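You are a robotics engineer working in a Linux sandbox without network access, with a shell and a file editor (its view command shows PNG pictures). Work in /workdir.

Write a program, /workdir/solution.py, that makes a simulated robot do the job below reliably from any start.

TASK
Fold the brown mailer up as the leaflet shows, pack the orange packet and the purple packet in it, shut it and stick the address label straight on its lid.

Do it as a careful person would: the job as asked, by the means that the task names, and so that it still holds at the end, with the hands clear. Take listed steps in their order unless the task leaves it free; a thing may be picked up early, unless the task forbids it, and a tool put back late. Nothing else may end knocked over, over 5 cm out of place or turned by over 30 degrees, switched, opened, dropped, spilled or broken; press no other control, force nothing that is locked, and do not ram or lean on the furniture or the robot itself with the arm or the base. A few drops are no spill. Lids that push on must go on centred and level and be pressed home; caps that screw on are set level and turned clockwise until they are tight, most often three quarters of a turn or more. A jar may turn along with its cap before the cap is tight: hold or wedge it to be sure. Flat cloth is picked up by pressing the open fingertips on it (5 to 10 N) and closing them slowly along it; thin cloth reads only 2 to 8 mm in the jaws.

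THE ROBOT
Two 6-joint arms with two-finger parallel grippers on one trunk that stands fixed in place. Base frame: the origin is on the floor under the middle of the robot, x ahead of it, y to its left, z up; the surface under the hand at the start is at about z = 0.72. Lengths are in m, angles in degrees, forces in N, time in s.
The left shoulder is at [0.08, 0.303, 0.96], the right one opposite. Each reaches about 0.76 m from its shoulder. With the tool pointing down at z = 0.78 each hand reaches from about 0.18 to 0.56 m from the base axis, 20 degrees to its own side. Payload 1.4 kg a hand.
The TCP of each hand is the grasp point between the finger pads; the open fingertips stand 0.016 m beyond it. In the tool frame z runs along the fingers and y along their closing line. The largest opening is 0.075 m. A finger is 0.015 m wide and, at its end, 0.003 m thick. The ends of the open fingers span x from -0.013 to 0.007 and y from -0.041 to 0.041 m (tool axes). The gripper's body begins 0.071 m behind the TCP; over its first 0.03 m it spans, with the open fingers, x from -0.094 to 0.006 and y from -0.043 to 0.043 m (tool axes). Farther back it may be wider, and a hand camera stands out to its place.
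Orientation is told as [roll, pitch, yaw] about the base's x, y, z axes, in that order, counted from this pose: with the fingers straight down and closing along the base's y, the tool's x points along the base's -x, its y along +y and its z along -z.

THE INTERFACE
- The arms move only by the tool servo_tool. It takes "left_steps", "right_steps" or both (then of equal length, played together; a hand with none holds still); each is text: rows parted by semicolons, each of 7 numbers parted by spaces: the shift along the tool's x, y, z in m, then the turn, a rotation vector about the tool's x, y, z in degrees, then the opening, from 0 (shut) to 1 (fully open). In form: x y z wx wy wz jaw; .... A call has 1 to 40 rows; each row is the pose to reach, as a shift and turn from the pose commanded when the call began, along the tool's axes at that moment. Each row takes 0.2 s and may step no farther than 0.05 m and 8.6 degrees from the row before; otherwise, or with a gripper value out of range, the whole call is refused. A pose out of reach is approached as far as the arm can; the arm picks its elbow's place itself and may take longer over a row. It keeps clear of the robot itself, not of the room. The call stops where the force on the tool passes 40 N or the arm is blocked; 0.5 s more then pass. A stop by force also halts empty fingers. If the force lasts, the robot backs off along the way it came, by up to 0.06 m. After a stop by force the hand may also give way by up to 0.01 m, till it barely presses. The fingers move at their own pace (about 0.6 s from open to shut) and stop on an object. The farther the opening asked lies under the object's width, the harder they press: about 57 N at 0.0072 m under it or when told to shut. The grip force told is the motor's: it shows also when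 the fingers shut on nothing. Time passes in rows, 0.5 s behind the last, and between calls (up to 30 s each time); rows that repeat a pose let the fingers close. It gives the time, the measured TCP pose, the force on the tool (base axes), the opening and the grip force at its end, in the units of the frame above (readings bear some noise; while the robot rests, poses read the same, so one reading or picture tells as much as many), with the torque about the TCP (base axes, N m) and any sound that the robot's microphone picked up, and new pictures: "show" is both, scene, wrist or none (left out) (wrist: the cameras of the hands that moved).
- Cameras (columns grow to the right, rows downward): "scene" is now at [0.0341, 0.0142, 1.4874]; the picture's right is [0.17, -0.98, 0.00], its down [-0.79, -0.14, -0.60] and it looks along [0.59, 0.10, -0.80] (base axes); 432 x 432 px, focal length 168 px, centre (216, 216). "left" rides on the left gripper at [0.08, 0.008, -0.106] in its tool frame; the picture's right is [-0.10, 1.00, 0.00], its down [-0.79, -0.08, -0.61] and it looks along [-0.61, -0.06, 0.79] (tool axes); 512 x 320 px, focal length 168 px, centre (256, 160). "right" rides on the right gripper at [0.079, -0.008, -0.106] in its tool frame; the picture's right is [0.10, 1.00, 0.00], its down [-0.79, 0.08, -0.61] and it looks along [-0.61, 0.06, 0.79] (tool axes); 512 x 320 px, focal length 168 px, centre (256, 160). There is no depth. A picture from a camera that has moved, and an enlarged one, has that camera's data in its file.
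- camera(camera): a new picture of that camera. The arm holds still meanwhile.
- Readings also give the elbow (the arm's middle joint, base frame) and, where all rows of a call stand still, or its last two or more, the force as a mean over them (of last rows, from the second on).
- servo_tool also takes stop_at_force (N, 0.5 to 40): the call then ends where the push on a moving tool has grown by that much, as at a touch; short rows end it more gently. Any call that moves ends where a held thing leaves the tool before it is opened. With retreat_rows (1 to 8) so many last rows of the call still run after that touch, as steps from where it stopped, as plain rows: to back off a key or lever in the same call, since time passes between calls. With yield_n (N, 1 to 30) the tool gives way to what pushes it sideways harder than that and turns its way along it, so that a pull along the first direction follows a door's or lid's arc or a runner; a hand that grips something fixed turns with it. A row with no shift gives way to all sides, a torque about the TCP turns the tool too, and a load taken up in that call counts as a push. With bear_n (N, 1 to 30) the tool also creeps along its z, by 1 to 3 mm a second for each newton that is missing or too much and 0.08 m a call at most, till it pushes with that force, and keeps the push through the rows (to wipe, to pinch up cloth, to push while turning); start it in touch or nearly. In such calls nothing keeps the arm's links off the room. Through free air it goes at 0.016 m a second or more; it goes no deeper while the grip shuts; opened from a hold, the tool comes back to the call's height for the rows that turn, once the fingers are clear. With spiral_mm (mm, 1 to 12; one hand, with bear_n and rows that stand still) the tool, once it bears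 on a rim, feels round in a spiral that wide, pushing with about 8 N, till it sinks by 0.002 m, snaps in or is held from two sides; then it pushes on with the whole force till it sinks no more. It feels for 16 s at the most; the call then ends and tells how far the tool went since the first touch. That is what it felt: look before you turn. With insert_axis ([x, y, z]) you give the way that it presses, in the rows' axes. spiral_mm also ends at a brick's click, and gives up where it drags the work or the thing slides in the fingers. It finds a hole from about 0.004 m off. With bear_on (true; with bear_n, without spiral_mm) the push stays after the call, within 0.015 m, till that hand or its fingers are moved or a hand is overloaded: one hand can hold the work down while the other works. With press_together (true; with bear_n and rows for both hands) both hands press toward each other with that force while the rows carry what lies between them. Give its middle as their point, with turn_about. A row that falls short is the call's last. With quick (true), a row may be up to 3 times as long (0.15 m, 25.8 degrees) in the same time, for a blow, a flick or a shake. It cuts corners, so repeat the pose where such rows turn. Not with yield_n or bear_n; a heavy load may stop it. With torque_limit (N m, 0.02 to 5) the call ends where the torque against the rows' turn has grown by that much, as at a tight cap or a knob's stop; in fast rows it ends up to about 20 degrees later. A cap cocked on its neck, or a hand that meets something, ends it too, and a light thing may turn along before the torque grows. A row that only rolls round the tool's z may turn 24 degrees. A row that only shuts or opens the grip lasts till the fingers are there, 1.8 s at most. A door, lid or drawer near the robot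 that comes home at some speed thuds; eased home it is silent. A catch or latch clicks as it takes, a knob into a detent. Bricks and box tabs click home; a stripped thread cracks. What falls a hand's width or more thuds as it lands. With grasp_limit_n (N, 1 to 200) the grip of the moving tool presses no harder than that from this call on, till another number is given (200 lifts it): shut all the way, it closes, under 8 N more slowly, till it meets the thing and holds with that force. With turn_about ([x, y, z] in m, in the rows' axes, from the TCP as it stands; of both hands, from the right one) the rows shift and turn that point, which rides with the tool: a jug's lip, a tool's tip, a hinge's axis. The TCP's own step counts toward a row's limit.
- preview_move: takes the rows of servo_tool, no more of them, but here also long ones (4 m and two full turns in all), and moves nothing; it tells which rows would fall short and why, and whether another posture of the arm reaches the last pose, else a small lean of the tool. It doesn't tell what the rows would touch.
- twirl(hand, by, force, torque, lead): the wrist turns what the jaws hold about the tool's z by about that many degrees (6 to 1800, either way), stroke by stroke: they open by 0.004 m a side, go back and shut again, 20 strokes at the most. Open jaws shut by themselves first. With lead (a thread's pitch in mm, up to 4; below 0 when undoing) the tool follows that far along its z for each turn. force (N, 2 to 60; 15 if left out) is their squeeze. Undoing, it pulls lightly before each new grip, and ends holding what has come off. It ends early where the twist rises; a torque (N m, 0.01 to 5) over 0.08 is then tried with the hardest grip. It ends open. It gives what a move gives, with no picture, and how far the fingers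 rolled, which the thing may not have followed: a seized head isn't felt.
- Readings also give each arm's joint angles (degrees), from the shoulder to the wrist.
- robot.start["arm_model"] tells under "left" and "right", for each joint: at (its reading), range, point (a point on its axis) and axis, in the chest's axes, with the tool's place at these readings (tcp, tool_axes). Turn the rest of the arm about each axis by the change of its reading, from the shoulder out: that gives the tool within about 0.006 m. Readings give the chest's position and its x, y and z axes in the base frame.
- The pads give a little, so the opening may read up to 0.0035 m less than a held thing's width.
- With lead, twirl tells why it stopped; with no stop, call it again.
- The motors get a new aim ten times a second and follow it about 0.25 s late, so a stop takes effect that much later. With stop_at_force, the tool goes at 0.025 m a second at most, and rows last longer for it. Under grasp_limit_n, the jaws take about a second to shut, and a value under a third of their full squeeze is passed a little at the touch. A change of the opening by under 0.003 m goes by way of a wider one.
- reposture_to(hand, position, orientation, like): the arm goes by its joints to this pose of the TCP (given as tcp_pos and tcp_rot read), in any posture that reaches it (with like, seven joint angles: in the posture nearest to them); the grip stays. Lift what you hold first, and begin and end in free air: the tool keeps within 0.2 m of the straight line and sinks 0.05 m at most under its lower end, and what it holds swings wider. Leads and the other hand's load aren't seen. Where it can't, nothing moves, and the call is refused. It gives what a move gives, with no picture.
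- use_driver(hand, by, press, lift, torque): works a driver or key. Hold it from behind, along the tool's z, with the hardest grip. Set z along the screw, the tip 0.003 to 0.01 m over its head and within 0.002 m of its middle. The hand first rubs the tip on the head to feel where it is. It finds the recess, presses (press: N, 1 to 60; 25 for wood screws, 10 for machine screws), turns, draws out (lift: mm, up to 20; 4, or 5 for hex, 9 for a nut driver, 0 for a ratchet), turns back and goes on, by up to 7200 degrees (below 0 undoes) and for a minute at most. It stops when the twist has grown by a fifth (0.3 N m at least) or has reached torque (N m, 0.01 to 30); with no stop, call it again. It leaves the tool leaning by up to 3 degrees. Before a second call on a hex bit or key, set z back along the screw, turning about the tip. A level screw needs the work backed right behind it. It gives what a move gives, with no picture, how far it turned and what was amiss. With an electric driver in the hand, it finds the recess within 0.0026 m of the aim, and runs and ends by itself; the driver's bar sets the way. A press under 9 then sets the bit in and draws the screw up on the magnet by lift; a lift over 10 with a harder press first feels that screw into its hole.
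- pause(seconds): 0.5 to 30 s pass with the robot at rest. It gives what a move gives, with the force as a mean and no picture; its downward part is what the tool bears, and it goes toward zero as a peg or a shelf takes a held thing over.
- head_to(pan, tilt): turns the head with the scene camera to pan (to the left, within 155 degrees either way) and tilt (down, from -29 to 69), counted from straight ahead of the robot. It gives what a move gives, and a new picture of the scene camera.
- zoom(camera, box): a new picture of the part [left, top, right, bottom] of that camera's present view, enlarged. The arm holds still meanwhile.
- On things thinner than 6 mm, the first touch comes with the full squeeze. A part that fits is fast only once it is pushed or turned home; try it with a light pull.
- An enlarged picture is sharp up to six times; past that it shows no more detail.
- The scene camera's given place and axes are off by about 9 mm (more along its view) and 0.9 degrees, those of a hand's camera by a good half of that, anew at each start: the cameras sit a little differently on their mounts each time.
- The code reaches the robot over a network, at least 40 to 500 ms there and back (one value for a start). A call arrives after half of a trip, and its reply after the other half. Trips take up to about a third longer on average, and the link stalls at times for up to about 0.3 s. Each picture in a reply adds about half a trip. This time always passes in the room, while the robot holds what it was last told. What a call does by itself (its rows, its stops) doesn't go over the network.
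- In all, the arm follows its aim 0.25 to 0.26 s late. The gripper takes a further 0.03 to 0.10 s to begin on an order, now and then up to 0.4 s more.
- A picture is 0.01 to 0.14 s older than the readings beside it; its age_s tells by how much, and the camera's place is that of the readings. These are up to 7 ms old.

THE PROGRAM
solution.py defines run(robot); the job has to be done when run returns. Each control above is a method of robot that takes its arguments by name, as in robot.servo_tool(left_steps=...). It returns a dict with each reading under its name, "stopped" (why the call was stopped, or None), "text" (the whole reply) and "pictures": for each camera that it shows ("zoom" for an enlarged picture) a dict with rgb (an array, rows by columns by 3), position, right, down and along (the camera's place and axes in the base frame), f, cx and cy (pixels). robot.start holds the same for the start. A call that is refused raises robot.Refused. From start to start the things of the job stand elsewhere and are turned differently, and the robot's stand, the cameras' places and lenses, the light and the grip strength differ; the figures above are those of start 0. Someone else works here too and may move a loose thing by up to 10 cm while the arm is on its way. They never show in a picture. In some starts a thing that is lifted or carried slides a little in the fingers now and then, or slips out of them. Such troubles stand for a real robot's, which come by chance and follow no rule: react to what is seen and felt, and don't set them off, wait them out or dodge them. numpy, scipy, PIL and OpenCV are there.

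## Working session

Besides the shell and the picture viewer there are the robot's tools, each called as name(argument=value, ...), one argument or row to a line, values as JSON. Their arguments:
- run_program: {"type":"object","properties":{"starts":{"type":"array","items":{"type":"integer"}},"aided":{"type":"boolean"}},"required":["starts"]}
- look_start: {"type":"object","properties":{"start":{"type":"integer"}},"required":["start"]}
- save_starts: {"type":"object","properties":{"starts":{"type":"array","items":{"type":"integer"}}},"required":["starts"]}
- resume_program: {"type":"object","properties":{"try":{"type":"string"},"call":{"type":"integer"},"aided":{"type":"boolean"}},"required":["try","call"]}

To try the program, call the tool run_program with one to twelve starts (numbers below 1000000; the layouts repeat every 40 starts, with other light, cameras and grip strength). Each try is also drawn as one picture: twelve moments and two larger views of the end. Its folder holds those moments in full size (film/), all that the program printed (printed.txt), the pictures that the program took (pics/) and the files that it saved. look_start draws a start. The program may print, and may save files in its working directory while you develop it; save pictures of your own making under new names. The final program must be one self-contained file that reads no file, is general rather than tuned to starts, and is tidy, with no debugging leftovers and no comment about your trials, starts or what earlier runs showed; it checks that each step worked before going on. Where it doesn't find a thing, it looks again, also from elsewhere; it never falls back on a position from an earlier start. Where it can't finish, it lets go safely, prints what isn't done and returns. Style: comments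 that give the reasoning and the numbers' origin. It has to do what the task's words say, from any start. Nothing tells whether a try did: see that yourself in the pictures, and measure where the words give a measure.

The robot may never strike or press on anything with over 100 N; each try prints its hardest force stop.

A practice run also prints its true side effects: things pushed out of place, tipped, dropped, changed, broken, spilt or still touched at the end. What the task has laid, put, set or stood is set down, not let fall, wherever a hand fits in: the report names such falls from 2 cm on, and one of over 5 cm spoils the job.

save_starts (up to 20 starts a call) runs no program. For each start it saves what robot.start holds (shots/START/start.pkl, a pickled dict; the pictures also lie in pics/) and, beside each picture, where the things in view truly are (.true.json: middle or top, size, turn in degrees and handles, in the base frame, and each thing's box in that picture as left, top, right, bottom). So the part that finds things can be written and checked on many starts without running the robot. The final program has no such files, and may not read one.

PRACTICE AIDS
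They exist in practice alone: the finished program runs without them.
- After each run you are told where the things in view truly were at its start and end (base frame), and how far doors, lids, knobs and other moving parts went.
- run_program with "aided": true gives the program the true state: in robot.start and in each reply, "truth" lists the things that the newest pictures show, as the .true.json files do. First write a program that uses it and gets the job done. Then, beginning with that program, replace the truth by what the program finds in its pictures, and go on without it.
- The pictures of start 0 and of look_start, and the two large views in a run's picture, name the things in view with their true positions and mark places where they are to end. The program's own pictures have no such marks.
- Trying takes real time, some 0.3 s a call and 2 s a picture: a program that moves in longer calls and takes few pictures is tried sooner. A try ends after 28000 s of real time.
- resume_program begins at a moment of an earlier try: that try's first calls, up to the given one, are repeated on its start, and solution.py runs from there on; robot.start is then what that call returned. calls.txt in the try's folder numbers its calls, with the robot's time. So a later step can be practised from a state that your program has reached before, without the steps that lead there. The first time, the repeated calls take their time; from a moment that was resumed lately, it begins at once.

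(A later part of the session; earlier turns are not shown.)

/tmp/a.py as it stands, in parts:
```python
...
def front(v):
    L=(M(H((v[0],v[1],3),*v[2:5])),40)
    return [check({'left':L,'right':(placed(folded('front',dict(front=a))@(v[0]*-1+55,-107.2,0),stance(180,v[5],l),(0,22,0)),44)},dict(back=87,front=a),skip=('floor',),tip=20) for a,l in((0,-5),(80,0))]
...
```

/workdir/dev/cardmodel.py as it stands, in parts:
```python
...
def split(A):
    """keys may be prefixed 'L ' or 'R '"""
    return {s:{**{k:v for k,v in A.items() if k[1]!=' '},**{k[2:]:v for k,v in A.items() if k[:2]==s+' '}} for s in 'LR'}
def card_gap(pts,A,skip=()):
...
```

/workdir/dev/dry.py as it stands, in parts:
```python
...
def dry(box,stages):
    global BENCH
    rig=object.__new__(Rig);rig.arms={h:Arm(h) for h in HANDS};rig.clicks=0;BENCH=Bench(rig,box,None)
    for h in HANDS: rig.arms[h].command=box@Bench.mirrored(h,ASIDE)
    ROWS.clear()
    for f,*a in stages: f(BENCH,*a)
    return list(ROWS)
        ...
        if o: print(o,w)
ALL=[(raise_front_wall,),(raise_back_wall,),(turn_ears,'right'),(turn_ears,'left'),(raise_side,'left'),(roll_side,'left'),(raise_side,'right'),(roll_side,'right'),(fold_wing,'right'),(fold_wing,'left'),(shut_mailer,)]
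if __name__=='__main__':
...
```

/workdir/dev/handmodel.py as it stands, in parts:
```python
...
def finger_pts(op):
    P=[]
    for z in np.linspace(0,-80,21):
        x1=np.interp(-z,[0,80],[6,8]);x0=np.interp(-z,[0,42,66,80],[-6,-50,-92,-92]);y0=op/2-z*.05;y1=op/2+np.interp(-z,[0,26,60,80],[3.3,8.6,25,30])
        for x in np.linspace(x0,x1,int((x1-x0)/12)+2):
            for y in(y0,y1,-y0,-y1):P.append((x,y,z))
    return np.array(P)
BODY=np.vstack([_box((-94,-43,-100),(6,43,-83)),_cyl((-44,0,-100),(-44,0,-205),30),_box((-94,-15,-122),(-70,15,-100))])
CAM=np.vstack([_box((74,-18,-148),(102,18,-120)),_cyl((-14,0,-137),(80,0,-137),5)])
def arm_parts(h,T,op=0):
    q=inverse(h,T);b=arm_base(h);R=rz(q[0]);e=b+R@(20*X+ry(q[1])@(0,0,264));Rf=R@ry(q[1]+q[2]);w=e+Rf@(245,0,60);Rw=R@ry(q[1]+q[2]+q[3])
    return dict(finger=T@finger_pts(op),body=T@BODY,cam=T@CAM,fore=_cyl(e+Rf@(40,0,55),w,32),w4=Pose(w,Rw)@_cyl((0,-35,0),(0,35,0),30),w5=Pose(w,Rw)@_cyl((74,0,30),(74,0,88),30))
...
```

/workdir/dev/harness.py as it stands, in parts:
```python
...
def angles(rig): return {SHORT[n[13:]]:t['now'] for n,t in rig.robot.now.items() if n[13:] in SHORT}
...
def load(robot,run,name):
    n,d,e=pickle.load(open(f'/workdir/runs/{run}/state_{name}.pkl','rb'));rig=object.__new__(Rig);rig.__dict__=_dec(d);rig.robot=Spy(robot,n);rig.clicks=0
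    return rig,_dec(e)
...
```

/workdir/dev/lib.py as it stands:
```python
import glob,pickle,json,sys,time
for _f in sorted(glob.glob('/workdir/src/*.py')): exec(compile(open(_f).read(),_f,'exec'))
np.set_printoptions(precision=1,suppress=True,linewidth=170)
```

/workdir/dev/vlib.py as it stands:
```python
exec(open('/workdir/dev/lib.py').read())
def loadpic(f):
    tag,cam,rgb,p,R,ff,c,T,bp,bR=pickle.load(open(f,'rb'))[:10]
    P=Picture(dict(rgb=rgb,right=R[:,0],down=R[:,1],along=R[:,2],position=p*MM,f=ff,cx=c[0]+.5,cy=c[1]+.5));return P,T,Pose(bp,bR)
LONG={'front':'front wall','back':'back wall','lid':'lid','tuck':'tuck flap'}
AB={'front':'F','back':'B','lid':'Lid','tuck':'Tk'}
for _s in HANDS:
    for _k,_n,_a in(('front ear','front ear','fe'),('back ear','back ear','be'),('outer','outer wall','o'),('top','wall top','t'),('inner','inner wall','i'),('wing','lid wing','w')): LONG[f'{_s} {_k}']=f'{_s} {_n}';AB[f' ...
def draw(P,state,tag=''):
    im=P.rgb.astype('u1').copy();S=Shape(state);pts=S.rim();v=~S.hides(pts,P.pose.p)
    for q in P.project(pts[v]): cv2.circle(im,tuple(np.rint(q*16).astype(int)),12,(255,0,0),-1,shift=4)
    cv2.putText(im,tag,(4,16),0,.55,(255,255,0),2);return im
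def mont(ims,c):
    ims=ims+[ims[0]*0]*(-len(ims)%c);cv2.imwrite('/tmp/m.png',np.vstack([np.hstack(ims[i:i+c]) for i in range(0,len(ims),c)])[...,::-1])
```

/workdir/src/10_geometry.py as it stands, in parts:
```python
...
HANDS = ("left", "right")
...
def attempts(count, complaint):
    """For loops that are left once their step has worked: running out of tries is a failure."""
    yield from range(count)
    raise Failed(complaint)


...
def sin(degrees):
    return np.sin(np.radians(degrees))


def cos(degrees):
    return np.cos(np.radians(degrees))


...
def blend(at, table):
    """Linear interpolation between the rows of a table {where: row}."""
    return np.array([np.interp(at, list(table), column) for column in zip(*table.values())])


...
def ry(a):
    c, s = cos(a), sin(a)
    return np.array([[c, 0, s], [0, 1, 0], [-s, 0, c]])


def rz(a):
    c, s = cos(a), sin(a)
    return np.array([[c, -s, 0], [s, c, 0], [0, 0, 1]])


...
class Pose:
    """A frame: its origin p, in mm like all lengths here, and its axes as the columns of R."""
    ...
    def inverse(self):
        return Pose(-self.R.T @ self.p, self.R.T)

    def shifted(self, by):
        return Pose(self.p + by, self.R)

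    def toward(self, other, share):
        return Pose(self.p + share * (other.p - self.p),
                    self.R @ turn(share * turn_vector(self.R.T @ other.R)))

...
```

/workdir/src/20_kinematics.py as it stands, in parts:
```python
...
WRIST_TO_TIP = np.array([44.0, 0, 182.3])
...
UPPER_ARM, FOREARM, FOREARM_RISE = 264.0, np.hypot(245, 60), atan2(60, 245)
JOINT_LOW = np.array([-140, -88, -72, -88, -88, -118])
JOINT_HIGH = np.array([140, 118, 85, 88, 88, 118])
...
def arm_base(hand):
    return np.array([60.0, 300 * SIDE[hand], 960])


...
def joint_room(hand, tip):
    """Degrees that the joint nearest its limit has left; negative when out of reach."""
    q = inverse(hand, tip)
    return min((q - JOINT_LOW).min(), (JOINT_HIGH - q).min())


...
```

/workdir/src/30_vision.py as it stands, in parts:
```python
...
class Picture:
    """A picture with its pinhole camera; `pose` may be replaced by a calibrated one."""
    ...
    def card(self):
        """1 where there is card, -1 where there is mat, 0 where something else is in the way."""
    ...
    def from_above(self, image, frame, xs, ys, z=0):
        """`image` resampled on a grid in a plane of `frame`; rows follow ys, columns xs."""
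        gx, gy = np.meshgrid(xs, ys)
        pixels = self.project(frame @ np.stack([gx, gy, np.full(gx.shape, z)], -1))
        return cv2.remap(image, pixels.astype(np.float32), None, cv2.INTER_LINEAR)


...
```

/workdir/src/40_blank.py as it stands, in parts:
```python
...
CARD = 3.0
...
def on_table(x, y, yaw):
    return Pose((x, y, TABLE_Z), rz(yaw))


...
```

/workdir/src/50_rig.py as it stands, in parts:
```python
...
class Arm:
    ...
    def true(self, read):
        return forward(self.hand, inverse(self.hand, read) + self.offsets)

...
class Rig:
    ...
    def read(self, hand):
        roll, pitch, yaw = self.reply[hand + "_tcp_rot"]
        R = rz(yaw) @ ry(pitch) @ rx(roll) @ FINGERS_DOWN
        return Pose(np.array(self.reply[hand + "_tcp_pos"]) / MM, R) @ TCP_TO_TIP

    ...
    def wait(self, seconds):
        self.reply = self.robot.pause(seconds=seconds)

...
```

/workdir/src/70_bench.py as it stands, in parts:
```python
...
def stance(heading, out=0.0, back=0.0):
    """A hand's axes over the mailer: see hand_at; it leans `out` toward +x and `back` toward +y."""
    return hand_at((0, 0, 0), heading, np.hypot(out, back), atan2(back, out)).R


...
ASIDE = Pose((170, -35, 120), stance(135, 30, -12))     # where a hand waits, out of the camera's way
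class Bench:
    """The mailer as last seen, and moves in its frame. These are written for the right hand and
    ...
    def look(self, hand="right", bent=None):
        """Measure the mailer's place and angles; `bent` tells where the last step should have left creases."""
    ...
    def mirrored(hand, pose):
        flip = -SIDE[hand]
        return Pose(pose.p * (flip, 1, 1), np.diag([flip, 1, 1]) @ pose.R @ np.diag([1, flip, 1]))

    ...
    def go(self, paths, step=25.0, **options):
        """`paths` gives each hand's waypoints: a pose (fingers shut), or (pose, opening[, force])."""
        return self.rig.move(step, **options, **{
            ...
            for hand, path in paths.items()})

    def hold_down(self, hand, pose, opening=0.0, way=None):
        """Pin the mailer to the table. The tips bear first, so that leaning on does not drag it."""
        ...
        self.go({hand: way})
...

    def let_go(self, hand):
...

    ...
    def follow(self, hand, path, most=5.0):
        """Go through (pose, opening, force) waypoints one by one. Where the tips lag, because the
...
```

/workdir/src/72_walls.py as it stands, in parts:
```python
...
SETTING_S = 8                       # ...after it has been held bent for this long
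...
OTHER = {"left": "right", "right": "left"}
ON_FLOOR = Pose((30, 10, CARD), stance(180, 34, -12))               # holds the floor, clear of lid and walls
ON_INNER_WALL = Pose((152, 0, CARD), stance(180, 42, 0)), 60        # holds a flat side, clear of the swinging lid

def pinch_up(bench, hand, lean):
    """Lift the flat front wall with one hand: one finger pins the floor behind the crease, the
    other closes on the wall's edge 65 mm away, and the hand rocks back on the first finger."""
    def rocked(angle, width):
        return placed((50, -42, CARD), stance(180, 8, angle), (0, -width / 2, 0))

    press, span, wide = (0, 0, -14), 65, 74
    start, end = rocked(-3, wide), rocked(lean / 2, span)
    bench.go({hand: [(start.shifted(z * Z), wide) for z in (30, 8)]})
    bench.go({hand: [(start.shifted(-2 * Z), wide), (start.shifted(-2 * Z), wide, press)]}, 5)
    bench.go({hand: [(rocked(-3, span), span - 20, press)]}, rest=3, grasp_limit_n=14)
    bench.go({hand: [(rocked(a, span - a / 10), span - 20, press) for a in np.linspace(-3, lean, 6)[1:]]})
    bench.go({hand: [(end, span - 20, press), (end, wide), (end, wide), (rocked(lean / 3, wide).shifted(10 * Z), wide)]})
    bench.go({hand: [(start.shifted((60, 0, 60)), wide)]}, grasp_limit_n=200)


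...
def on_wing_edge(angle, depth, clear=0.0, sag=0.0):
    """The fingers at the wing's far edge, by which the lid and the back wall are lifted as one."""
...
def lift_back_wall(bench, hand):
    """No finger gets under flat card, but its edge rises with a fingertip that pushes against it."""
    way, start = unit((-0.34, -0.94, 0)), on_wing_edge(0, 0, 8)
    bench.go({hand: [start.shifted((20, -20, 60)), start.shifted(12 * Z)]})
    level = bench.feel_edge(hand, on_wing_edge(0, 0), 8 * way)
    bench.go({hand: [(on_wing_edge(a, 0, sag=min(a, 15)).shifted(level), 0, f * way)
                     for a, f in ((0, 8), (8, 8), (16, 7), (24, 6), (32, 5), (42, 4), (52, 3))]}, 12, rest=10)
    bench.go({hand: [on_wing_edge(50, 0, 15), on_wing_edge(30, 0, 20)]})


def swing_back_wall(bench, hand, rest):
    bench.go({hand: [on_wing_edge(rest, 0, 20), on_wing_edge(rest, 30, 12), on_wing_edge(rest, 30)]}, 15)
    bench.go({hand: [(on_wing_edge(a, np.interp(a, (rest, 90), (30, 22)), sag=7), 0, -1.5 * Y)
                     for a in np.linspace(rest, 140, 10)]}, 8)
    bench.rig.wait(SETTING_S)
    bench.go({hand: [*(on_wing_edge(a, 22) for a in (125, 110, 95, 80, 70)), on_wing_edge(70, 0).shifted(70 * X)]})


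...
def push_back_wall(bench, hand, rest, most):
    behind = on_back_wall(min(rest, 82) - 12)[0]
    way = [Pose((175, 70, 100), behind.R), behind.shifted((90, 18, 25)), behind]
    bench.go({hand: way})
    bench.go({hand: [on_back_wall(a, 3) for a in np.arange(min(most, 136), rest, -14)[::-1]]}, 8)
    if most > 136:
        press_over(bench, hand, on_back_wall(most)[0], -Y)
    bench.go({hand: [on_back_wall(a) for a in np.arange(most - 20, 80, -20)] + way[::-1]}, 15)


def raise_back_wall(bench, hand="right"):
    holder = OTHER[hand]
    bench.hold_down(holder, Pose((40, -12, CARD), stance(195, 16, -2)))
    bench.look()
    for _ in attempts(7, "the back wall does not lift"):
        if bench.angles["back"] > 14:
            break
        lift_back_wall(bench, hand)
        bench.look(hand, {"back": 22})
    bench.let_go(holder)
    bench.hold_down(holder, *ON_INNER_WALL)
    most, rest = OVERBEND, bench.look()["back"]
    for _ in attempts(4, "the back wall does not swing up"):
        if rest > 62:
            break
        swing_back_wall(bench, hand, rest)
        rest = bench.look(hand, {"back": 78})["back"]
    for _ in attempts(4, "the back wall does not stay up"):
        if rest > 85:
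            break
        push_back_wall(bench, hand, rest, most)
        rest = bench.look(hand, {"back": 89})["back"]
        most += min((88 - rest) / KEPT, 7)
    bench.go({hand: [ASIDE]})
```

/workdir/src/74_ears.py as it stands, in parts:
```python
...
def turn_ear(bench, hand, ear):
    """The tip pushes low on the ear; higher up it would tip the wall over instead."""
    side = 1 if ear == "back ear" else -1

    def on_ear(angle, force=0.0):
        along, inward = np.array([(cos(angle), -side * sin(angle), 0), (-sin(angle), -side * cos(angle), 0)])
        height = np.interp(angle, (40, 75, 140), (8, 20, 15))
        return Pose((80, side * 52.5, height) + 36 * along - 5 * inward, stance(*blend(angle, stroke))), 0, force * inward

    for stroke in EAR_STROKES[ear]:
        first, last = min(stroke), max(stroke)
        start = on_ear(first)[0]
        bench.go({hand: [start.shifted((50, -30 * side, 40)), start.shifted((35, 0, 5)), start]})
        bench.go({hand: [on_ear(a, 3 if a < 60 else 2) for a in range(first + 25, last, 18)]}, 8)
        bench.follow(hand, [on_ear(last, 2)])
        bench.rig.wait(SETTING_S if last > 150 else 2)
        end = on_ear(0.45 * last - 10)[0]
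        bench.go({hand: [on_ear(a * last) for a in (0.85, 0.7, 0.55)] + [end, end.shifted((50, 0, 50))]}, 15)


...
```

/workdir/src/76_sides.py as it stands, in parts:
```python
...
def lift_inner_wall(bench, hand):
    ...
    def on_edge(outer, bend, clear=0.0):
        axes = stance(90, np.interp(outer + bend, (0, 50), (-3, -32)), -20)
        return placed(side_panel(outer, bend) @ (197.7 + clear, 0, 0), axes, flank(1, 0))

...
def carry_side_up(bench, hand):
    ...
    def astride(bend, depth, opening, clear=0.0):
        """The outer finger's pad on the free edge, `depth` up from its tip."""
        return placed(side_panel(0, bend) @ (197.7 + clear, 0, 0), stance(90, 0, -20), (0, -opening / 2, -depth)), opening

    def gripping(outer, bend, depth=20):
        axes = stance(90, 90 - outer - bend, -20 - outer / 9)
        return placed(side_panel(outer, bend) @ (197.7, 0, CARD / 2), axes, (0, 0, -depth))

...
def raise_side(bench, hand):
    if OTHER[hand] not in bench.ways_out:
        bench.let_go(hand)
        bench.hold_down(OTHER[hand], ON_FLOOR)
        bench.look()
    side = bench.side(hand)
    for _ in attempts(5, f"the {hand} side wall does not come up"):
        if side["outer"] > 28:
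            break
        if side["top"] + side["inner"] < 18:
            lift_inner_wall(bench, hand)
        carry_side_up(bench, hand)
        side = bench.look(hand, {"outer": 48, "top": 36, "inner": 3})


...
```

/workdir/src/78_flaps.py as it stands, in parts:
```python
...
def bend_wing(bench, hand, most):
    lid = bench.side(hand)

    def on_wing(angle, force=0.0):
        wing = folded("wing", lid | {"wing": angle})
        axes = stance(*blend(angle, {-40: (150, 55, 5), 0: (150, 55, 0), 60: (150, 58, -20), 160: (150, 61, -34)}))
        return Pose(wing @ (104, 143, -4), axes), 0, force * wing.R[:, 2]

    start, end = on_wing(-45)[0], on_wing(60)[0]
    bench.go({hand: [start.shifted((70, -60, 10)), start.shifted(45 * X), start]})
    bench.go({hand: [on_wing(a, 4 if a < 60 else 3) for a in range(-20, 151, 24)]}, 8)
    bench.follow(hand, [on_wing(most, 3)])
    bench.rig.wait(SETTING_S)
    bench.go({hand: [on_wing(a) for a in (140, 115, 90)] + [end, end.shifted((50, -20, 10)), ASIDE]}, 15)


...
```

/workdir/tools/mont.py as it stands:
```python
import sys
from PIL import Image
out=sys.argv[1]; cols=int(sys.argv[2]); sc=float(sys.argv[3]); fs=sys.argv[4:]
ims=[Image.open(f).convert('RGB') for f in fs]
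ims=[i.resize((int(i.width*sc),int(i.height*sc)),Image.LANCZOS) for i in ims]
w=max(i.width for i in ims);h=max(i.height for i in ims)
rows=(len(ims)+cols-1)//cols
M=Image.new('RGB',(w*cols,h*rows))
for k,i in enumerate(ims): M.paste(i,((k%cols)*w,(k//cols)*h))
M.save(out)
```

```bash
cd /workdir; python3 - <<'E'
s=open('/workdir/src/76_sides.py').read()
s=s.replace("(-3, -32)), -20)","(-3, -32)), -23)").replace("(197.7 + clear, 0, 0)","(197.7 + clear, -10, 0)").replace("stance(90, 0, -20)","stance(90, 0, -24)").replace("-20 - outer / 9","-24 - outer / 9").replace("(197.7, 0, CARD / 2)","(197.7, -10, CARD / 2)")
open('/workdir/src/76_sides.py','w').write(s)
E
cat > /tmp/c.py <<'E'
__name__='x';exec(open('/workdir/dev/dry.py').read())
B=on_table(370,0,-88)
A={'front':90,'back':90,'lid':4,'front ear':90,'back ear':90,'outer':90,'top':82,'inner':98}
for p,st in(((30,10),(180,34,-12)),((18,10),(180,38,-15)),((45,8),(180,35,-12)),((22,4),(180,32,-12)),((20,2),(180,33,-10)),((25,4),(180,30,-12)),((35,4),(180,27,-12)),((18,5),(180,36,-12))):
  for h in HANDS:
    P=arm_parts(h,B@Bench.mirrored(h,Pose((*p,1),stance(*st))));print(p,st,h[0],{k:(round(c[0]),c[1]) for k in P if (c:=card_gap(B.inverse()@P[k],A,('floor',)))[0]<14})
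B=on_table(360,0,-90);rows=dry(B,ALL)
import collections
G=collections.defaultdict(list)
for w,hands,st,A in rows[::2]:
    for h in hands: G[w.split(':')[0]].append((h,B.inverse()@st[h][0],round(st[h][1])))
pickle.dump({k:[(h,p.p,p.R,o) for h,p,o in v] for k,v in G.items()},open('/tmp/G.pkl','wb'))
def room(h,T):
    q=inverse(h,T);return np.minimum(q-JOINT_LOW-20*np.eye(6)[2],JOINT_HIGH-q).min()
def bar(h,T,o):
    a=np.vstack([T@finger_pts(o),T@BODY,T@CAM]);return np.linalg.norm(np.maximum(0,np.c_[a[:,0]-166,abs(a[:,2]-802)-53]),axis=1).min()
for x,y,yaw in [(x,0,-90) for x in(320,340,360,380,400,420,440)]+[(380,y,-90) for y in(-100,-60,-30,30,60,100)]+[(380,0,w) for w in(-110,-100,-80,-70)]:
    B=on_table(x,y,yaw);print((x,y,yaw),{k:round(r) for k,v in G.items() if (r:=min(room(h,B@p) for h,p,o in v))<1},'BAR',{k:round(r) for k,v in G.items() if (r:=min(bar(h,B@p,o) for h,p,o in v))<8})
E
python3 /tmp/c.py
```

```text
(30, 10) (180, 34, -12) l {'finger': (-1, 'L inner'), 'body': (-1, 'L top'), 'w5': (-1, 'tuck')}
(30, 10) (180, 34, -12) r {'finger': (-1, 'R inner'), 'body': (-1, 'R top'), 'w5': (-1, 'tuck')}
(18, 10) (180, 38, -15) l {'finger': (2, 'L top'), 'body': (-1, 'front'), 'w5': (3, 'tuck')}
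(18, 10) (180, 38, -15) r {'finger': (2, 'R top'), 'body': (-1, 'front'), 'w5': (-1, 'tuck')}
(45, 8) (180, 35, -12) l {'finger': (-1, 'L inner'), 'body': (4, 'L top'), 'w5': (-1, 'tuck')}
(45, 8) (180, 35, -12) r {'finger': (-1, 'R inner'), 'body': (4, 'R top'), 'w5': (3, 'tuck')}
(22, 4) (180, 32, -12) l {'finger': (6, 'L top'), 'body': (1, 'front'), 'w5': (-1, 'tuck')}
(22, 4) (180, 32, -12) r {'finger': (6, 'R top'), 'body': (1, 'front'), 'w5': (2, 'tuck')}
(20, 2) (180, 33, -10) l {'finger': (6, 'L inner'), 'body': (2, 'front'), 'w5': (0, 'tuck')}
(20, 2) (180, 33, -10) r {'finger': (6, 'R inner'), 'body': (2, 'front'), 'w5': (-1, 'tuck')}
(25, 4) (180, 30, -12) l {'finger': (5, 'L inner'), 'body': (2, 'front'), 'w5': (-1, 'tuck')}
(25, 4) (180, 30, -12) r {'finger': (5, 'R inner'), 'body': (2, 'front'), 'w5': (2, 'tuck')}
(35, 4) (180, 27, -12) l {'finger': (0, 'L inner'), 'body': (5, 'front'), 'w5': (-1, 'tuck')}
(35, 4) (180, 27, -12) r {'finger': (0, 'R inner'), 'body': (5, 'front'), 'w5': (2, 'tuck')}
(18, 5) (180, 36, -12) l {'finger': (4, 'L top'), 'body': (-1, 'front'), 'w5': (-1, 'tuck')}
(18, 5) (180, 36, -12) r {'finger': (4, 'R top'), 'body': (-1, 'front'), 'w5': (0, 'tuck')}
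(320, 0, -90) {} BAR {'pinch_up': 4, 'push_front_wall': 0, 'feel_edge': 0, 'turn_ear': 0, 'lift_inner_wall': 0, 'carry_side_up': 0, 'right_walls': 0, 'roll_over': 0, 'crease_lid': 0}
(340, 0, -90) {} BAR {'push_front_wall': 0, 'turn_ear': 7, 'roll_over': 0, 'crease_lid': 0}
(360, 0, -90) {} BAR {'push_front_wall': 5, 'crease_lid': 1}
(380, 0, -90) {} BAR {'crease_lid': 7}
(400, 0, -90) {'push_back_wall': -24} BAR {}
(420, 0, -90) {'feel_edge': 1, 'push_back_wall': -24, 'turn_ear': 0} BAR {}
(440, 0, -90) {'hold_down': -11, 'let_go': -11, 'lift_back_wall': -18, 'feel_edge': -24, 'push_back_wall': -24, 'raise_back_wall': -24, 'turn_ear': -24, 'crease_lid': -24} BAR {}
(380, -100, -90) {'push_back_wall': -15, 'crease_lid': -25, 'measure': -1} BAR {'crease_lid': 7}
(380, -60, -90) {'push_back_wall': -1, 'crease_lid': -11} BAR {'crease_lid': 7}
(380, -30, -90) {'crease_lid': -3} BAR {'crease_lid': 7}
(380, 30, -90) {'push_back_wall': -2} BAR {'crease_lid': 7}
(380, 60, -90) {'push_back_wall': -9} BAR {'crease_lid': 7}
(380, 100, -90) {'lift_back_wall': -11, 'feel_edge': -24, 'push_back_wall': -24, 'crease_lid': -5} BAR {'crease_lid': 7}
(380, 0, -110) {'hold_down': -24, 'let_go': -24, 'push_back_wall': -24, 'turn_ear': -24, 'right_walls': -24, 'bend_wing': -24} BAR {'push_front_wall': 0, 'feel_edge': 0, 'turn_ear': 0, 'turn_ears': 7, 'lift_inner_wall': 0, 'carry_side_up': 0, 'roll_over': 1, 'crease_lid': 4}
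(380, 0, -100) {'push_back_wall': -24, 'turn_ear': -24} BAR {'crease_lid': 4}
(380, 0, -80) {'push_back_wall': -24, 'raise_back_wall': -24, 'turn_ear': -24, 'crease_lid': -4} BAR {}
(380, 0, -70) {'feel_edge': -4, 'push_back_wall': -24, 'raise_back_wall': -24, 'turn_ear': -24, 'bend_wing': -24, 'crease_lid': -13} BAR {'feel_edge': 0, 'turn_ear': 0, 'turn_ears': 7, 'lift_inner_wall': 0, 'carry_side_up': 0, 'right_walls': 7, 'roll_over': 0}
```

```bash
cd /workdir; cat > /tmp/c.py <<'E'
__name__='x';exec(open('/workdir/dev/dry.py').read())
from scipy.optimize import differential_evolution
G=pickle.load(open('/tmp/G.pkl','rb'))
Bs=[on_table(375,0,w) for w in(-96,-84)]
def cloud(keys): return [cKDTree(np.vstack([np.vstack(list(arm_parts(h,B@Pose(p,R),o).values()))[::2] for k in keys for h,p,R,o in G[k] if h=='right'])) for B in Bs]
base={'front':90,'back':89,'lid':3,'front ear':90,'back ear':90}
for name,A,keys in(('first',base,['carry_side_up','roll_over','right_walls']),('second',base|{'L outer':90,'L top':82,'L inner':98,'back':86,'front':89},['carry_side_up','roll_over'])):
    C=cloud(keys)
    def f(v,show=0):
        o={}
        for B,c in zip(Bs,C):
            T=B@Bench.mirrored('left',Pose((*v[:2],2),stance(*v[2:])));P=arm_parts('left',T)
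            for k in('finger','body','cam','w5'): g=card_gap(B.inverse()@P[k],A,('floor',));o[k,g[1]]=min(o.get((k,g[1]),99),g[0]-5*(k=='w5'))
            o['hand']=min(o.get('hand',99),c.query(np.vstack(list(P.values())),distance_upper_bound=50)[0].min()-8);o['room']=min(o.get('room',99),joint_room('left',T)+5)
        if show: print(name,v.round(),{k:round(x) for k,x in o.items() if x<30})
        return -min(o.values())
    r=differential_evolution(f,[(-10,70),(-30,35),(100,230),(0,45),(-35,10)],maxiter=22,popsize=8,seed=1,polish=False);f(r.x,1)
E
time python3 /tmp/c.py &
cat > /tmp/d.py <<'E'
exec(open('/workdir/dev/lib.py').read())
out=[]
for s in range(40):
    st=pickle.load(open(f'shots/{s}/start.pkl','rb'));p=Picture(st['pictures']['scene'])
    xs,ys=np.arange(100,800,2.),np.arange(-300,301,10.)
    m=p.from_above(p.card,on_table(0,0,0),xs,ys)<-.5;m=cv2.morphologyEx(m.astype('u1'),cv2.MORPH_OPEN,np.ones((1,7)))
    f=xs[m.argmax(1)];best=max(((abs(f-a*ys-b)<4).sum(),b,a) for a in np.arange(-.2,.2,.01) for b in np.arange(120,400,2))
    out.append(f'{s}:{best[1]:.0f}/{np.degrees(best[2]):.0f}({best[0]})')
print(*out)
E
python3 /tmp/d.py; wait
```

```text
0:184/1(61) 1:284/0(41) 2:268/1(27) 3:276/-1(52) 4:310/0(40) 5:234/1(60) 6:240/-1(50) 7:206/-1(59) 8:298/0(49) 9:242/0(52) 10:120/5(10) 11:186/-1(61) 12:242/-1(57) 13:186/0(61) 14:300/1(61) 15:264/1(53) 16:292/-1(55) 17:214/0(53) 18:250/1(40) 19:336/1(40) 20:296/1(61) 21:120/5(10) 22:250/1(51) 23:274/0(34) 24:242/1(50) 25:208/1(50) 26:120/5(10) 27:208/1(43) 28:240/0(61) 29:204/1(61) 30:262/0(42) 31:250/1(51) 32:250/-1(59) 33:186/-1(30) 34:192/1(54) 35:208/0(32) 36:254/1(61) 37:260/0(61) 38:242/1(61) 39:262/0(61)
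first [ 18.  -2. 188.  35. -13.] {('finger', 'front'): 4, ('body', 'front'): 4, ('w5', 'tuck'): 6, 'hand': 5}
second [ 23.  18. 179.  32. -17.] {('finger', 'L inner'): 5, ('body', 'L top'): 6, ('w5', 'tuck'): 4, 'hand': 5}
real	0m51.616s
user	0m51.445s
sys	0m0.140s
```

```bash
cd /workdir; python3 - <<'E'
s=open('/workdir/src/72_walls.py').read()
s=s.replace("Pose((30, 10, CARD), stance(180, 34, -12))","Pose((22, 13, CARD), stance(182, 34, -15))")
s=s.replace("way = [Pose((175, 70, 100), behind.R), behind.shifted((90, 18, 25)), behind]","way = [Pose((165, 40, 115), stance(100, 30, -10)), Pose(behind.p + (90, 16, 22), stance(90, 35, -5)),\n           Pose(behind.p + (40, 12, 12), stance(90, 45, 5)), behind]")
open('/workdir/src/72_walls.py','w').write(s)
s=open('/workdir/src/74_ears.py').read()
s=s.replace("ON_FLOOR","*ON_INNER_WALL")
s=s.replace("[start.shifted((50, -30 * side, 40)), start.shifted((35, 0, 5)), start]","[Pose((160, 45 * side, 50), start.toward(ASIDE, 0.5).R),\n                         Pose(start.p + (33, 0, 5), start.toward(ASIDE, 0.2).R), start]")
open('/workdir/src/74_ears.py','w').write(s)
E
cat > dev/reach.py <<'E'
__name__='x';exec(open('/workdir/dev/dry.py').read())
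import collections
B=on_table(375,0,-90);rows=dry(B,ALL);G=collections.defaultdict(list)
for w,hands,st,A in rows:
    for h in hands: G[w].append((h,B.inverse()@st[h][0]))
LIM=np.sqrt(UPPER_ARM**2+FOREARM**2+2*UPPER_ARM*FOREARM*cos(JOINT_LOW[2]+90-FOREARM_RISE))
def slack(h,T):
    q=inverse(h,T);w=T.p-T.R@WRIST_TO_TIP-arm_base(h);o,_,u=rz(-q[0])@w-20*X-ry(q[1:4].sum())@(74,0,0);return LIM-np.hypot(o,u)
Bs=[on_table(*v) for v in((375,0,-90),(375,0,-99),(375,0,-81),(400,0,-90),(375,60,-90),(375,-60,-90))]
for w,v in G.items():
    r=[round(min(slack(h,B@p) for h,p in v)) for B in Bs]
    if min(r)<15: print(r,w)
E
python3 dev/reach.py; python3 dev/dry.py | grep -e hands -e hold -e push_back -e lift_inner -e carry
```

```text
[38, -5, -3, 13, 32, 31] push_back_wall:bench.go({hand: way})
[53, 14, 11, 28, 45, 48] push_back_wall:bench.go({hand: [on_back_wall(a, 3) for a in np.arange(min(m
[38, -5, -3, 13, 32, 31] push_back_wall:bench.go({hand: [on_back_wall(a) for a in np.arange(most - 2
[57, 11, 11, 32, 53, 53] turn_ear:bench.go({hand: [Pose((160, 45 * side, 50), start.toward(ASI
{'finger': (2, 'l', 'lid')} hold_down:self.go({hand: way})
{'finger': (-1, 'l', 'L inner')} hold_down:self.go({hand: [(pose.shifted(-2 * Z), opening, (0, 0, -f)) 
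{'body': (-1, 'r', 'R wing')} push_back_wall:bench.go({hand: [on_back_wall(a, 3) for a in np.arange(min(m
{'body': (-1, 'r', 'R wing')} push_back_wall:bench.go({hand: [on_back_wall(a) for a in np.arange(most - 2
{'hands': (10, 'w5', 'w5')} lift_inner_wall:bench.go({hand: [(on_edge(o, b).shifted(level), 0, -f * X) f
```

```bash
cd /workdir; cat > dev/swept.py <<'E'
__name__='x';exec(open('/workdir/dev/dry.py').read())
B=on_table(375,0,-90);rows=dry(B,ALL);H=np.full((18,16),999.);W={}
for w,hands,st,A in rows:
    if 'right' in hands:
        a=B.inverse()@np.vstack(list(arm_parts('right',st['right'][0],round(st['right'][1])).values()));a=a[a[:,2]<130]
        i=((a[:,1]+200)//25).astype(int).clip(0,17);j=((a[:,0]-140)//15).astype(int).clip(0,15);np.minimum.at(H,(i,j),a[:,2])
        b=a[a[:,2]<88]
        if len(b) and b[:,0].max()>235: W[w]=max(W.get(w,(0,)),tuple(b[b[:,0].argmax()].round().astype(int).tolist()))
print('     ',*[f'{140+15*j:3d}' for j in range(16)])
for i in range(17,-1,-1): print(f'{-200+25*i:5d}',*[f'{v:3.0f}' if v<999 else '  .' for v in H[i]])
for w,v in W.items(): print(v,w)
E
python3 dev/swept.py
python3 - <<'E'
import json
for s in range(40):
    T={}
    for c in('scene','left','right'): T|={t['name']:t for t in json.load(open(f'/workdir/shots/{s}/pics/000_{c}.true.json'))['things']}
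    f=lambda n:[round(v*1000) for v in T[n]['centre'][:2]]+[round(T[n]['yaw'])] if n in T else None
    print(s,*[str(f(n)).replace(' ','') for n in('brown mailer','orange packet','purple packet','label feeder')],end=' | ' if s%2==0 else '\n')
print([n for n in T if 'brown' not in n])
E
```

```text
      140 155 170 185 200 215 230 245 260 275 290 305 320 335 350 365
  225  32 111 115 105  94  91  94 105   .   .   .   .   .   .   .   .
  200  -8 117 113 106  94  90  90  94 106   .   .   .   .   .   .   .
  175  -8  20  26  21  32  60  91  95 104 112 119   .   .   .   .   .
  150  18  19  20  21  20  60  92  96 104 112 120   .   .   .   .   .
  125  17  18  19  24  19  39  49  69  80 113 121   .   .   .   .   .
  100  11  18  19  26  20  33  50  70  81 113 123   .   .   .   .   .
   75   5  17  21  26  22  36  52  72  83 102 122   .   .   .   .   .
   50   5  20  23  26  26  38  56  76  81  89  81  97   .   .   .   .
   25   1  -3  12  27  28  39  58  69  27  87  85  93 101   .   .   .
    0   8  19  21   5   5  28  39  27  18  27  31  22  43   .   .   .
  -25  -2  18  23 -10 -10  20  29  16  13  19  25  22  43 107   .   .
  -50   0  -3  12  11  12  12  23  22  26  34  34  44  88 130   .   .
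  -75   2  33  42  35  27  27  31  34  38  57  75  86 106   .   .   .
 -100  -1  37  45  31  28  32  42  52  46  58  86 107 120   .   .   .
 -125  -4  43  50  37  46  56  67  61  73  81  95 120   .   .   .   .
 -150   3  58  54  68  68  69  70  70  70  84 111   .   .   .   .   .
 -175  36  57  51  62  63  64 104  99  83  95   .   .   .   .   .   .
 -200  58   .   .   .   .   .   .   .   .   .   .   .   .   .   .   .
(322, -10, 84) turn_ear:bench.go({hand: [Pose((160, 45 * side, 50), start.toward(ASI
(287, 10, 47) turn_ear:bench.go({hand: [on_ear(a, 3 if a < 60 else 2) for a in rang
(263, 20, 87) turn_ear:bench.follow(hand, [on_ear(last, 2)])
(322, -35, 88) turn_ear:bench.go({hand: [on_ear(a * last) for a in (0.85, 0.7, 0.55)
(327, 18, 73) hold_down:self.go({hand: way})
(327, 18, 50) hold_down:self.go({hand: [(pose.shifted(-2 * Z), opening, (0, 0, -f)) 
(327, 18, 88) let_go:self.go({hand: [(self.tip(hand).shifted(3 * Z), self.rig.arm
(237, -48, 88) lift_inner_wall:bench.go({hand: [on_edge(0, 0, 9).shifted(z * Z) for z in (5
(248, -48, 85) feel_edge:self.go({hand: [(pose.shifted(z * Z - 7 * way), opening) for
(247, -48, 68) feel_edge:self.go({hand: [(pose.shifted(level - 7 * way), opening), (p
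(240, -48, 76) lift_inner_wall:bench.go({hand: [(on_edge(o, b).shifted(level), 0, -f * X) f
(299, 35, 85) bend_wing:bench.go({hand: [start.shifted((70, -60, 10)), start.shifted
(277, 1, 87) bend_wing:bench.go({hand: [on_wing(a, 4 if a < 60 else 3) for a in ran
(312, -46, 84) bend_wing:bench.go({hand: [on_wing(a) for a in (140, 115, 90)] + [end,
0 [425,105,-138] [396,525,-61] [382,354,18] [420,-260,-81] | 1 [414,-24,-91] [505,259,54] [601,200,85] None
2 [384,-38,55] [400,294,25] [611,237,-175] None | 3 [450,-208,12] [480,285,177] [553,83,143] None
4 [482,138,153] [371,377,-80] [540,371,140] None | 5 [425,38,-88] [342,403,167] [547,320,10] [390,-309,-65]
6 [409,51,177] [338,323,137] [560,264,38] None | 7 [349,-99,-102] [340,253,-144] [603,149,100] [458,-384,-103]
8 [436,87,-118] [392,325,73] [534,403,55] None | 9 [529,116,66] [358,354,150] [515,419,177] None
10 [441,53,97] [443,347,-180] [589,345,-81] None | 11 [381,195,-105] [262,349,-152] [554,339,84] None
12 [454,-31,33] [355,310,-37] [492,300,-68] [482,-289,-61] | 13 [344,-10,-70] [400,353,-8] [435,238,-112] None
14 [465,26,-77] [438,325,-102] [619,279,6] None | 15 [384,36,-71] [352,317,-67] [449,335,91] [426,-310,-116]
16 [436,38,-109] [446,305,-179] [652,266,-162] None | 17 [335,-21,-108] [264,206,83] [361,287,-130] None
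18 [363,-38,-59] [452,246,162] [609,259,72] None | 19 [528,90,123] [692,199,155] [624,329,163] [512,-234,-91]
20 [439,-9,-97] [381,242,-114] [612,164,-21] None | 21 [485,9,-85] [417,356,116] [666,241,-150] None
22 [427,-106,-19] [515,342,-21] [359,213,-128] None | 23 [433,9,106] [628,418,123] [482,415,-111] [454,-292,-93]
24 [433,-56,10] [445,303,131] [596,128,154] None | 25 [375,-19,-14] [558,291,-128] [275,292,-151] None
26 [487,90,57] [573,487,-154] [446,356,130] None | 27 [343,47,-159] [349,325,180] [565,293,-71] None
28 [392,26,-84] [443,390,49] [504,242,-173] [489,-304,-108] | 29 [331,-37,-89] [526,288,-117] [527,165,88] [438,-284,-75]
30 [374,39,-118] [335,299,-177] [612,179,-99] None | 31 [432,-136,-20] [371,169,65] [450,282,154] None
32 [435,-135,-41] [465,209,-73] [335,337,-135] [427,-364,-84] | 33 [355,-185,34] [398,129,166] [557,116,-31] None
34 [456,7,66] [388,357,-136] [570,307,-14] None | 35 [282,-69,-97] [357,332,-141] [570,173,79] None
36 [390,114,-97] [367,425,56] [506,352,-88] None | 37 [382,-53,-100] [535,165,84] [470,357,17] None
38 [428,94,-116] [383,398,163] [609,335,-42] None | 39 [503,14,150] [399,351,-102] [501,295,-44] None
['orange packet', 'purple packet', 'address label', 'die spring', 'side guide']
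```

```bash
cd /workdir; cat > dev/layouts.py <<'E'
def layout(s):
    T={}
    for c in('scene','left','right'): T|={t['name']:t for t in json.load(open(f'/workdir/shots/{s}/pics/000_{c}.true.json'))['things']}
    return {n.split()[0]:on_table(*np.array(T[n]['centre'][:2])*1000,T[n]['yaw']) for n in('brown mailer','orange packet','purple packet','address label') if n in T}
EDGE=[184,290,268,276,310,234,240,206,298,242,280,186,242,186,300,264,292,214,250,336,296,330,250,274,242,208,330,208,240,204,262,250,250,186,192,208,254,260,242,262]
E
cat > /tmp/c.py <<'E'
__name__='x';exec(open('/workdir/dev/dry.py').read());exec(open('/workdir/dev/layouts.py').read())
o=[]
for s in range(40):
    L=layout(s)['address'];P=L@np.array([(x,y,0) for x in np.linspace(-60,60,7) for y in np.linspace(-11,107,7)]+[(-30,-35,0)])
    o.append((round(P[:,1].max()),round(P[:,0].min()),s))
print(sorted(o)[::-1])
import collections
B=on_table(375,0,-90);rows=dry(B,ALL);G=collections.defaultdict(list)
for w,hands,st,A in rows[::2]:
    for h in hands: G[w.split(':')[0]+h[0]].append((h,B.inverse()@st[h][0],round(st[h][1])))
for x,y,yaw in [(375,y,w) for y in(100,150,190) for w in (-95,-90,-82)]:
    B=on_table(x,y,yaw);print((x,y,yaw),{k:round(r) for k,v in G.items() if (r:=min(joint_room(h,B@p) for h,p,o in v))<1})
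E
python3 /tmp/c.py
```

```text
[(-120, 540, 36), (-143, 531, 26), (-149, 425, 38), (-158, 423, 34), (-173, 430, 19), (-176, 505, 4), (-179, 532, 30), (-181, 457, 6), (-191, 333, 0), (-208, 395, 12), (-208, 317, 11), (-211, 349, 29), (-212, 430, 21), (-213, 287, 25), (-214, 472, 14), (-219, 400, 9), (-224, 246, 17), (-225, 524, 22), (-225, 355, 10), (-229, 373, 23), (-229, 302, 5), (-230, 414, 28), (-230, 347, 15), (-238, 465, 13), (-242, 447, 16), (-244, 299, 18), (-270, 514, 39), (-272, 522, 8), (-273, 332, 27), (-275, 529, 20), (-297, 421, 1), (-298, 341, 32), (-300, 317, 2), (-305, 419, 37), (-312, 384, 7), (-325, 294, 24), (-339, 362, 35), (-358, 328, 33), (-360, 433, 3), (-377, 424, 31)]
(375, 100, -95) {}
(375, 100, -90) {}
(375, 100, -82) {'lift_back_wallr': -4, 'feel_edger': -4, 'push_back_wallr': -4, 'crease_lidr': -4}
(375, 150, -95) {'lift_back_wallr': -4, 'feel_edger': -4, 'bend_wingl': -1, 'crease_lidr': -4}
(375, 150, -90) {'pinch_upr': -4, 'lift_back_wallr': -4, 'feel_edger': -4, 'crease_lidr': -4}
(375, 150, -82) {'pinch_upr': -4, 'lift_back_wallr': -4, 'feel_edger': -4, 'swing_back_wallr': -4, 'push_back_wallr': -4, 'turn_earr': -4, 'crease_lidr': -4}
(375, 190, -95) {'pinch_upr': -4, 'hold_downl': -11, 'let_gol': -11, 'lift_back_wallr': -4, 'feel_edger': -4, 'swing_back_wallr': -4, 'turn_earl': -1, 'push_back_walll': -4, 'lift_inner_wallr': -7, 'bend_wingl': -10, 'crease_lidr': -4, 'fold_tuckr': -4, 'shut_lidr': -4}
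(375, 190, -90) {'pinch_upr': -4, 'hold_downl': -1, 'let_gol': -1, 'lift_back_wallr': -4, 'feel_edger': -4, 'swing_back_wallr': -4, 'push_back_wallr': -4, 'lift_inner_wallr': 0, 'bend_wingl': -2, 'crease_lidr': -4, 'fold_tuckr': -4, 'shut_lidr': -4}
(375, 190, -82) {'pinch_upr': -4, 'lift_back_wallr': -4, 'feel_edger': -4, 'swing_back_wallr': -4, 'push_back_wallr': -4, 'turn_earr': -4, 'crease_lidr': -4, 'fold_tuckr': -4, 'shut_lidr': -4}
```

```bash
cd /workdir; cat > src/74_ears.py <<'E'
# -------------------------------------------------------------------- ears

# Strokes that turn an ear in: the side from which the hand comes and to which it leaves, and by
# the ear's angle, the stance in which only the fingertips touch the card. The wing above the
# back ear is in the way, so that ear is pushed half way from behind it and then from in front.
EAR_STROKES = {
    "back ear": [((45, 0, 30), {-40: (90, 45, 10), 0: (90, 45, 10), 40: (88, 50, 5), 70: (82, 56, -8), 110: (80, 60, -16)}),
                 ((10, -20, 70), {30: (172, 34, -26), 90: (180, 42, -26), 154: (190, 42, -20)})],
    "front ear": [((10, 0, 70), {-40: (180, 20, -24), 0: (180, 20, -24), 45: (180, 38, -14), 90: (165, 44, -10),
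                                 154: (145, 46, -4)})]}


def turn_ear(bench, hand, ear):
    """The tip pushes low on the ear; higher up it would tip the wall over instead."""
    side = 1 if ear == "back ear" else -1

    def on_ear(angle, force=0.0):
        along, inward = np.array([(cos(angle), -side * sin(angle), 0), (-sin(angle), -side * cos(angle), 0)])
        height = np.interp(angle, (40, 75, 140), (8, 20, 15))
        return Pose((80, side * 52.5, height) + 36 * along - 5 * inward, stance(*blend(angle, stroke))), 0, force * inward

    def leaving(angle):
        pose = on_ear(angle)[0]
        return [pose, Pose(pose.p + away, pose.toward(ASIDE, 0.3).R)]

    for away, stroke in EAR_STROKES[ear]:
        first, last = min(stroke), max(stroke)
        bench.go({hand: leaving(first)[::-1]})
        bench.go({hand: [on_ear(a, 3 if a < 60 else 2) for a in range(first + 25, last, 18)]}, 8)
        bench.follow(hand, [on_ear(last, 2)])
        bench.rig.wait(SETTING_S if last > 150 else 2)
        bench.go({hand: [on_ear(a * last) for a in (0.85, 0.7, 0.55)] + leaving(0.45 * last - 10)}, 15)


def turn_ears(bench, hand):
    hold_floor(bench, OTHER[hand])
    for _ in attempts(4, f"the {hand} ears do not stay turned in"):
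        ears = [ear for ear in EAR_STROKES if bench.side(hand)[ear] < 78]
        if not ears:
            break
        for ear in ears:
            turn_ear(bench, hand, ear)
        bench.go({hand: [ASIDE]})
        bench.look(hand, dict.fromkeys(ears, 90))


E
python3 - <<'E'
s=open('/workdir/src/72_walls.py').read()
s=s.replace('''

def pinch_up''','''

def hold_floor(bench, hand):
    """Let this hand take over the holding, unless it holds the mailer already."""
    if hand not in bench.ways_out:
        bench.let_go(OTHER[hand])
        bench.hold_down(hand, Pose((22, 13, CARD), stance(182, 34, -15)))
        bench.look()


def pinch_up''',1)
import re
s=re.sub(r'ON_FLOOR = .*\n','',s);s=re.sub(r'ON_INNER_WALL = .*\n','',s)
s=s.replace("    bench.hold_down(holder, *ON_INNER_WALL)\n","    # The lid is about to swing over the floor, so the holder moves out onto the flat side.\n    bench.hold_down(holder, Pose((152, 0, CARD), stance(180, 42, 0)), 60)\n")
a=s.index('def raise_back_wall');b=s.index('    # The lid is about')
s=s[:a]+'''def break_back_crease(bench):
    hand = "left" if bench.box.p[1] > 20 else "right"       # the lid's far end is at the end of the reach
    bench.go({hand: [ASIDE]})
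    bench.hold_down(OTHER[hand], Pose((40, -12, CARD), stance(195, 16, -2)))
    bench.look()
    for _ in attempts(7, "the back wall does not lift"):
        if bench.angles["back"] > 14:
            break
        lift_back_wall(bench, hand)
        bench.look(hand, {"back": 22})
    bench.let_go(OTHER[hand])
    bench.go({hand: [ASIDE]})


def raise_back_wall(bench, hand="right"):
    holder = OTHER[hand]
'''+s[b:]
s=s.replace("bench.go({hand: [on_wing_edge(50, 0, 15), on_wing_edge(30, 0, 20)]})","bench.go({hand: [on_wing_edge(50, 0, 15), on_wing_edge(48, 0, 20).shifted(70 * X)]})")
s=s.replace("[on_wing_edge(rest, 0, 20), on_wing","[on_wing_edge(rest + 12, 0, 20).shifted(60 * X), on_wing_edge(rest, 0, 15),\n                     on_wing")
open('/workdir/src/72_walls.py','w').write(s)
s=open('/workdir/src/76_sides.py').read()
s=s.replace('''    if OTHER[hand] not in bench.ways_out:
        bench.let_go(hand)
        bench.hold_down(OTHER[hand], ON_FLOOR)
        bench.look()
''','''    hold_floor(bench, OTHER[hand])
''')
open('/workdir/src/76_sides.py','w').write(s)
s=open('/workdir/src/78_flaps.py').read()
s=s.replace("[start.shifted((70, -60, 10)), start.shifted(45 * X), start]","[Pose(start.p + (50, -5, 10), start.toward(ASIDE, 0.5).R), start]").replace("[end, end.shifted((50, -20, 10)), ASIDE]","[end, ASIDE]")
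open('/workdir/src/78_flaps.py','w').write(s)
s=open('/workdir/dev/dry.py').read()
s=s.replace("(raise_back_wall,)","(break_back_crease,),(raise_back_wall,)")
open('/workdir/dev/dry.py','w').write(s)
E
python3 dev/swept.py; python3 dev/reach.py
```

```text
      140 155 170 185 200 215 230 245 260 275 290 305 320 335 350 365
  225  32 111 115 105  94  91  94 105   .   .   .   .   .   .   .   .
  200  -8 116 113 106  94  90  90  94 106   .   .   .   .   .   .   .
  175  -8  20  26  21  32  75  91  95 106   .   .   .   .   .   .   .
  150  18  19  20  21  20  75  92  96 107   .   .   .   .   .   .   .
  125  17  18  19  24  19  46  77  90  96 120   .   .   .   .   .   .
  100  11  18  19  26  20  33  75  85  94 113   .   .   .   .   .   .
   75   5  17  21  26  22  36  61  83  93 102 128   .   .   .   .   .
   50   5  20  23  26  26  38  61  81  92 100   .   .   .   .   .   .
   25   3  22  21  27  28  39  59  71  87  96 127   .   .   .   .   .
    0  -3  19  21   5   5  28  38  41  41  87   .   .   .   .   .   .
  -25  -2  18  23 -10 -10  20  29  32  37  58   .   .   .   .   .   .
  -50   0  38  18  11  12  12  24  28  38  59   .   .   .   .   .   .
  -75   2  42  43  36  27  27  31  34  38  60   .   .   .   .   .   .
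 -100  -1  51  45  31  28  32  42  52  46  58   .   .   .   .   .   .
 -125  -4  50  50  37  46  56  67  61  73   .   .   .   .   .   .   .
 -150   3  60  54  68  68  69  70  82   .   .   .   .   .   .   .   .
 -175  36  57  51  62  63  64 120 115   .   .   .   .   .   .   .   .
 -200  58   .   .   .   .   .   .   .   .   .   .   .   .   .   .   .
(281, -45, 69) turn_ear:bench.go({hand: [on_ear(a, 3 if a < 60 else 2) for a in rang
(263, 20, 87) turn_ear:bench.follow(hand, [on_ear(last, 2)])
(278, -42, 76) turn_ear:bench.go({hand: [on_ear(a * last) for a in (0.85, 0.7, 0.55)
(282, -17, 86) turn_ear:bench.go({hand: leaving(first)[::-1]})
(237, -48, 88) lift_inner_wall:bench.go({hand: [on_edge(0, 0, 9).shifted(z * Z) for z in (5
(248, -48, 85) feel_edge:self.go({hand: [(pose.shifted(z * Z - 7 * way), opening) for
(247, -48, 68) feel_edge:self.go({hand: [(pose.shifted(level - 7 * way), opening), (p
(240, -48, 76) lift_inner_wall:bench.go({hand: [(on_edge(o, b).shifted(level), 0, -f * X) f
(246, 55, 81) bend_wing:bench.go({hand: [Pose(start.p + (50, -5, 10), start.toward(A
(277, 1, 87) bend_wing:bench.go({hand: [on_wing(a, 4 if a < 60 else 3) for a in ran
(262, -26, 74) bend_wing:bench.go({hand: [on_wing(a) for a in (140, 115, 90)] + [end,
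[38, -5, -3, 13, 32, 31] push_back_wall:bench.go({hand: way})
[53, 14, 11, 28, 45, 48] push_back_wall:bench.go({hand: [on_back_wall(a, 3) for a in np.arange(min(m
[38, -5, -3, 13, 32, 31] push_back_wall:bench.go({hand: [on_back_wall(a) for a in np.arange(most - 2
[57, 11, 11, 32, 53, 53] turn_ear:bench.go({hand: leaving(first)[::-1]})
```

```bash
cd /workdir
cd runs; ls 082_start1/pics/*zoom.png | head -4; ls 093_start1/pics/*zoom.png | head -4;python3 ../tools/mont.py /tmp/m.png 4 1 $(ls 082_start1/pics/*zoom.png | head -2) $(ls 093_start1/pics/*zoom*.png | head -2) $(ls 094_start1/pics/*zoom*.png | sed -n 3,4p) $(ls 085_start1/pics/*zoom.png | sed -n 2,3p)
```

```text
082_start1/pics/353_zoom.png
082_start1/pics/354_zoom.png
082_start1/pics/364_zoom.png
082_start1/pics/365_zoom.png
093_start1/pics/524_zoom.png
093_start1/pics/525_zoom.png
093_start1/pics/526_zoom.png
093_start1/pics/527_zoom.png
```

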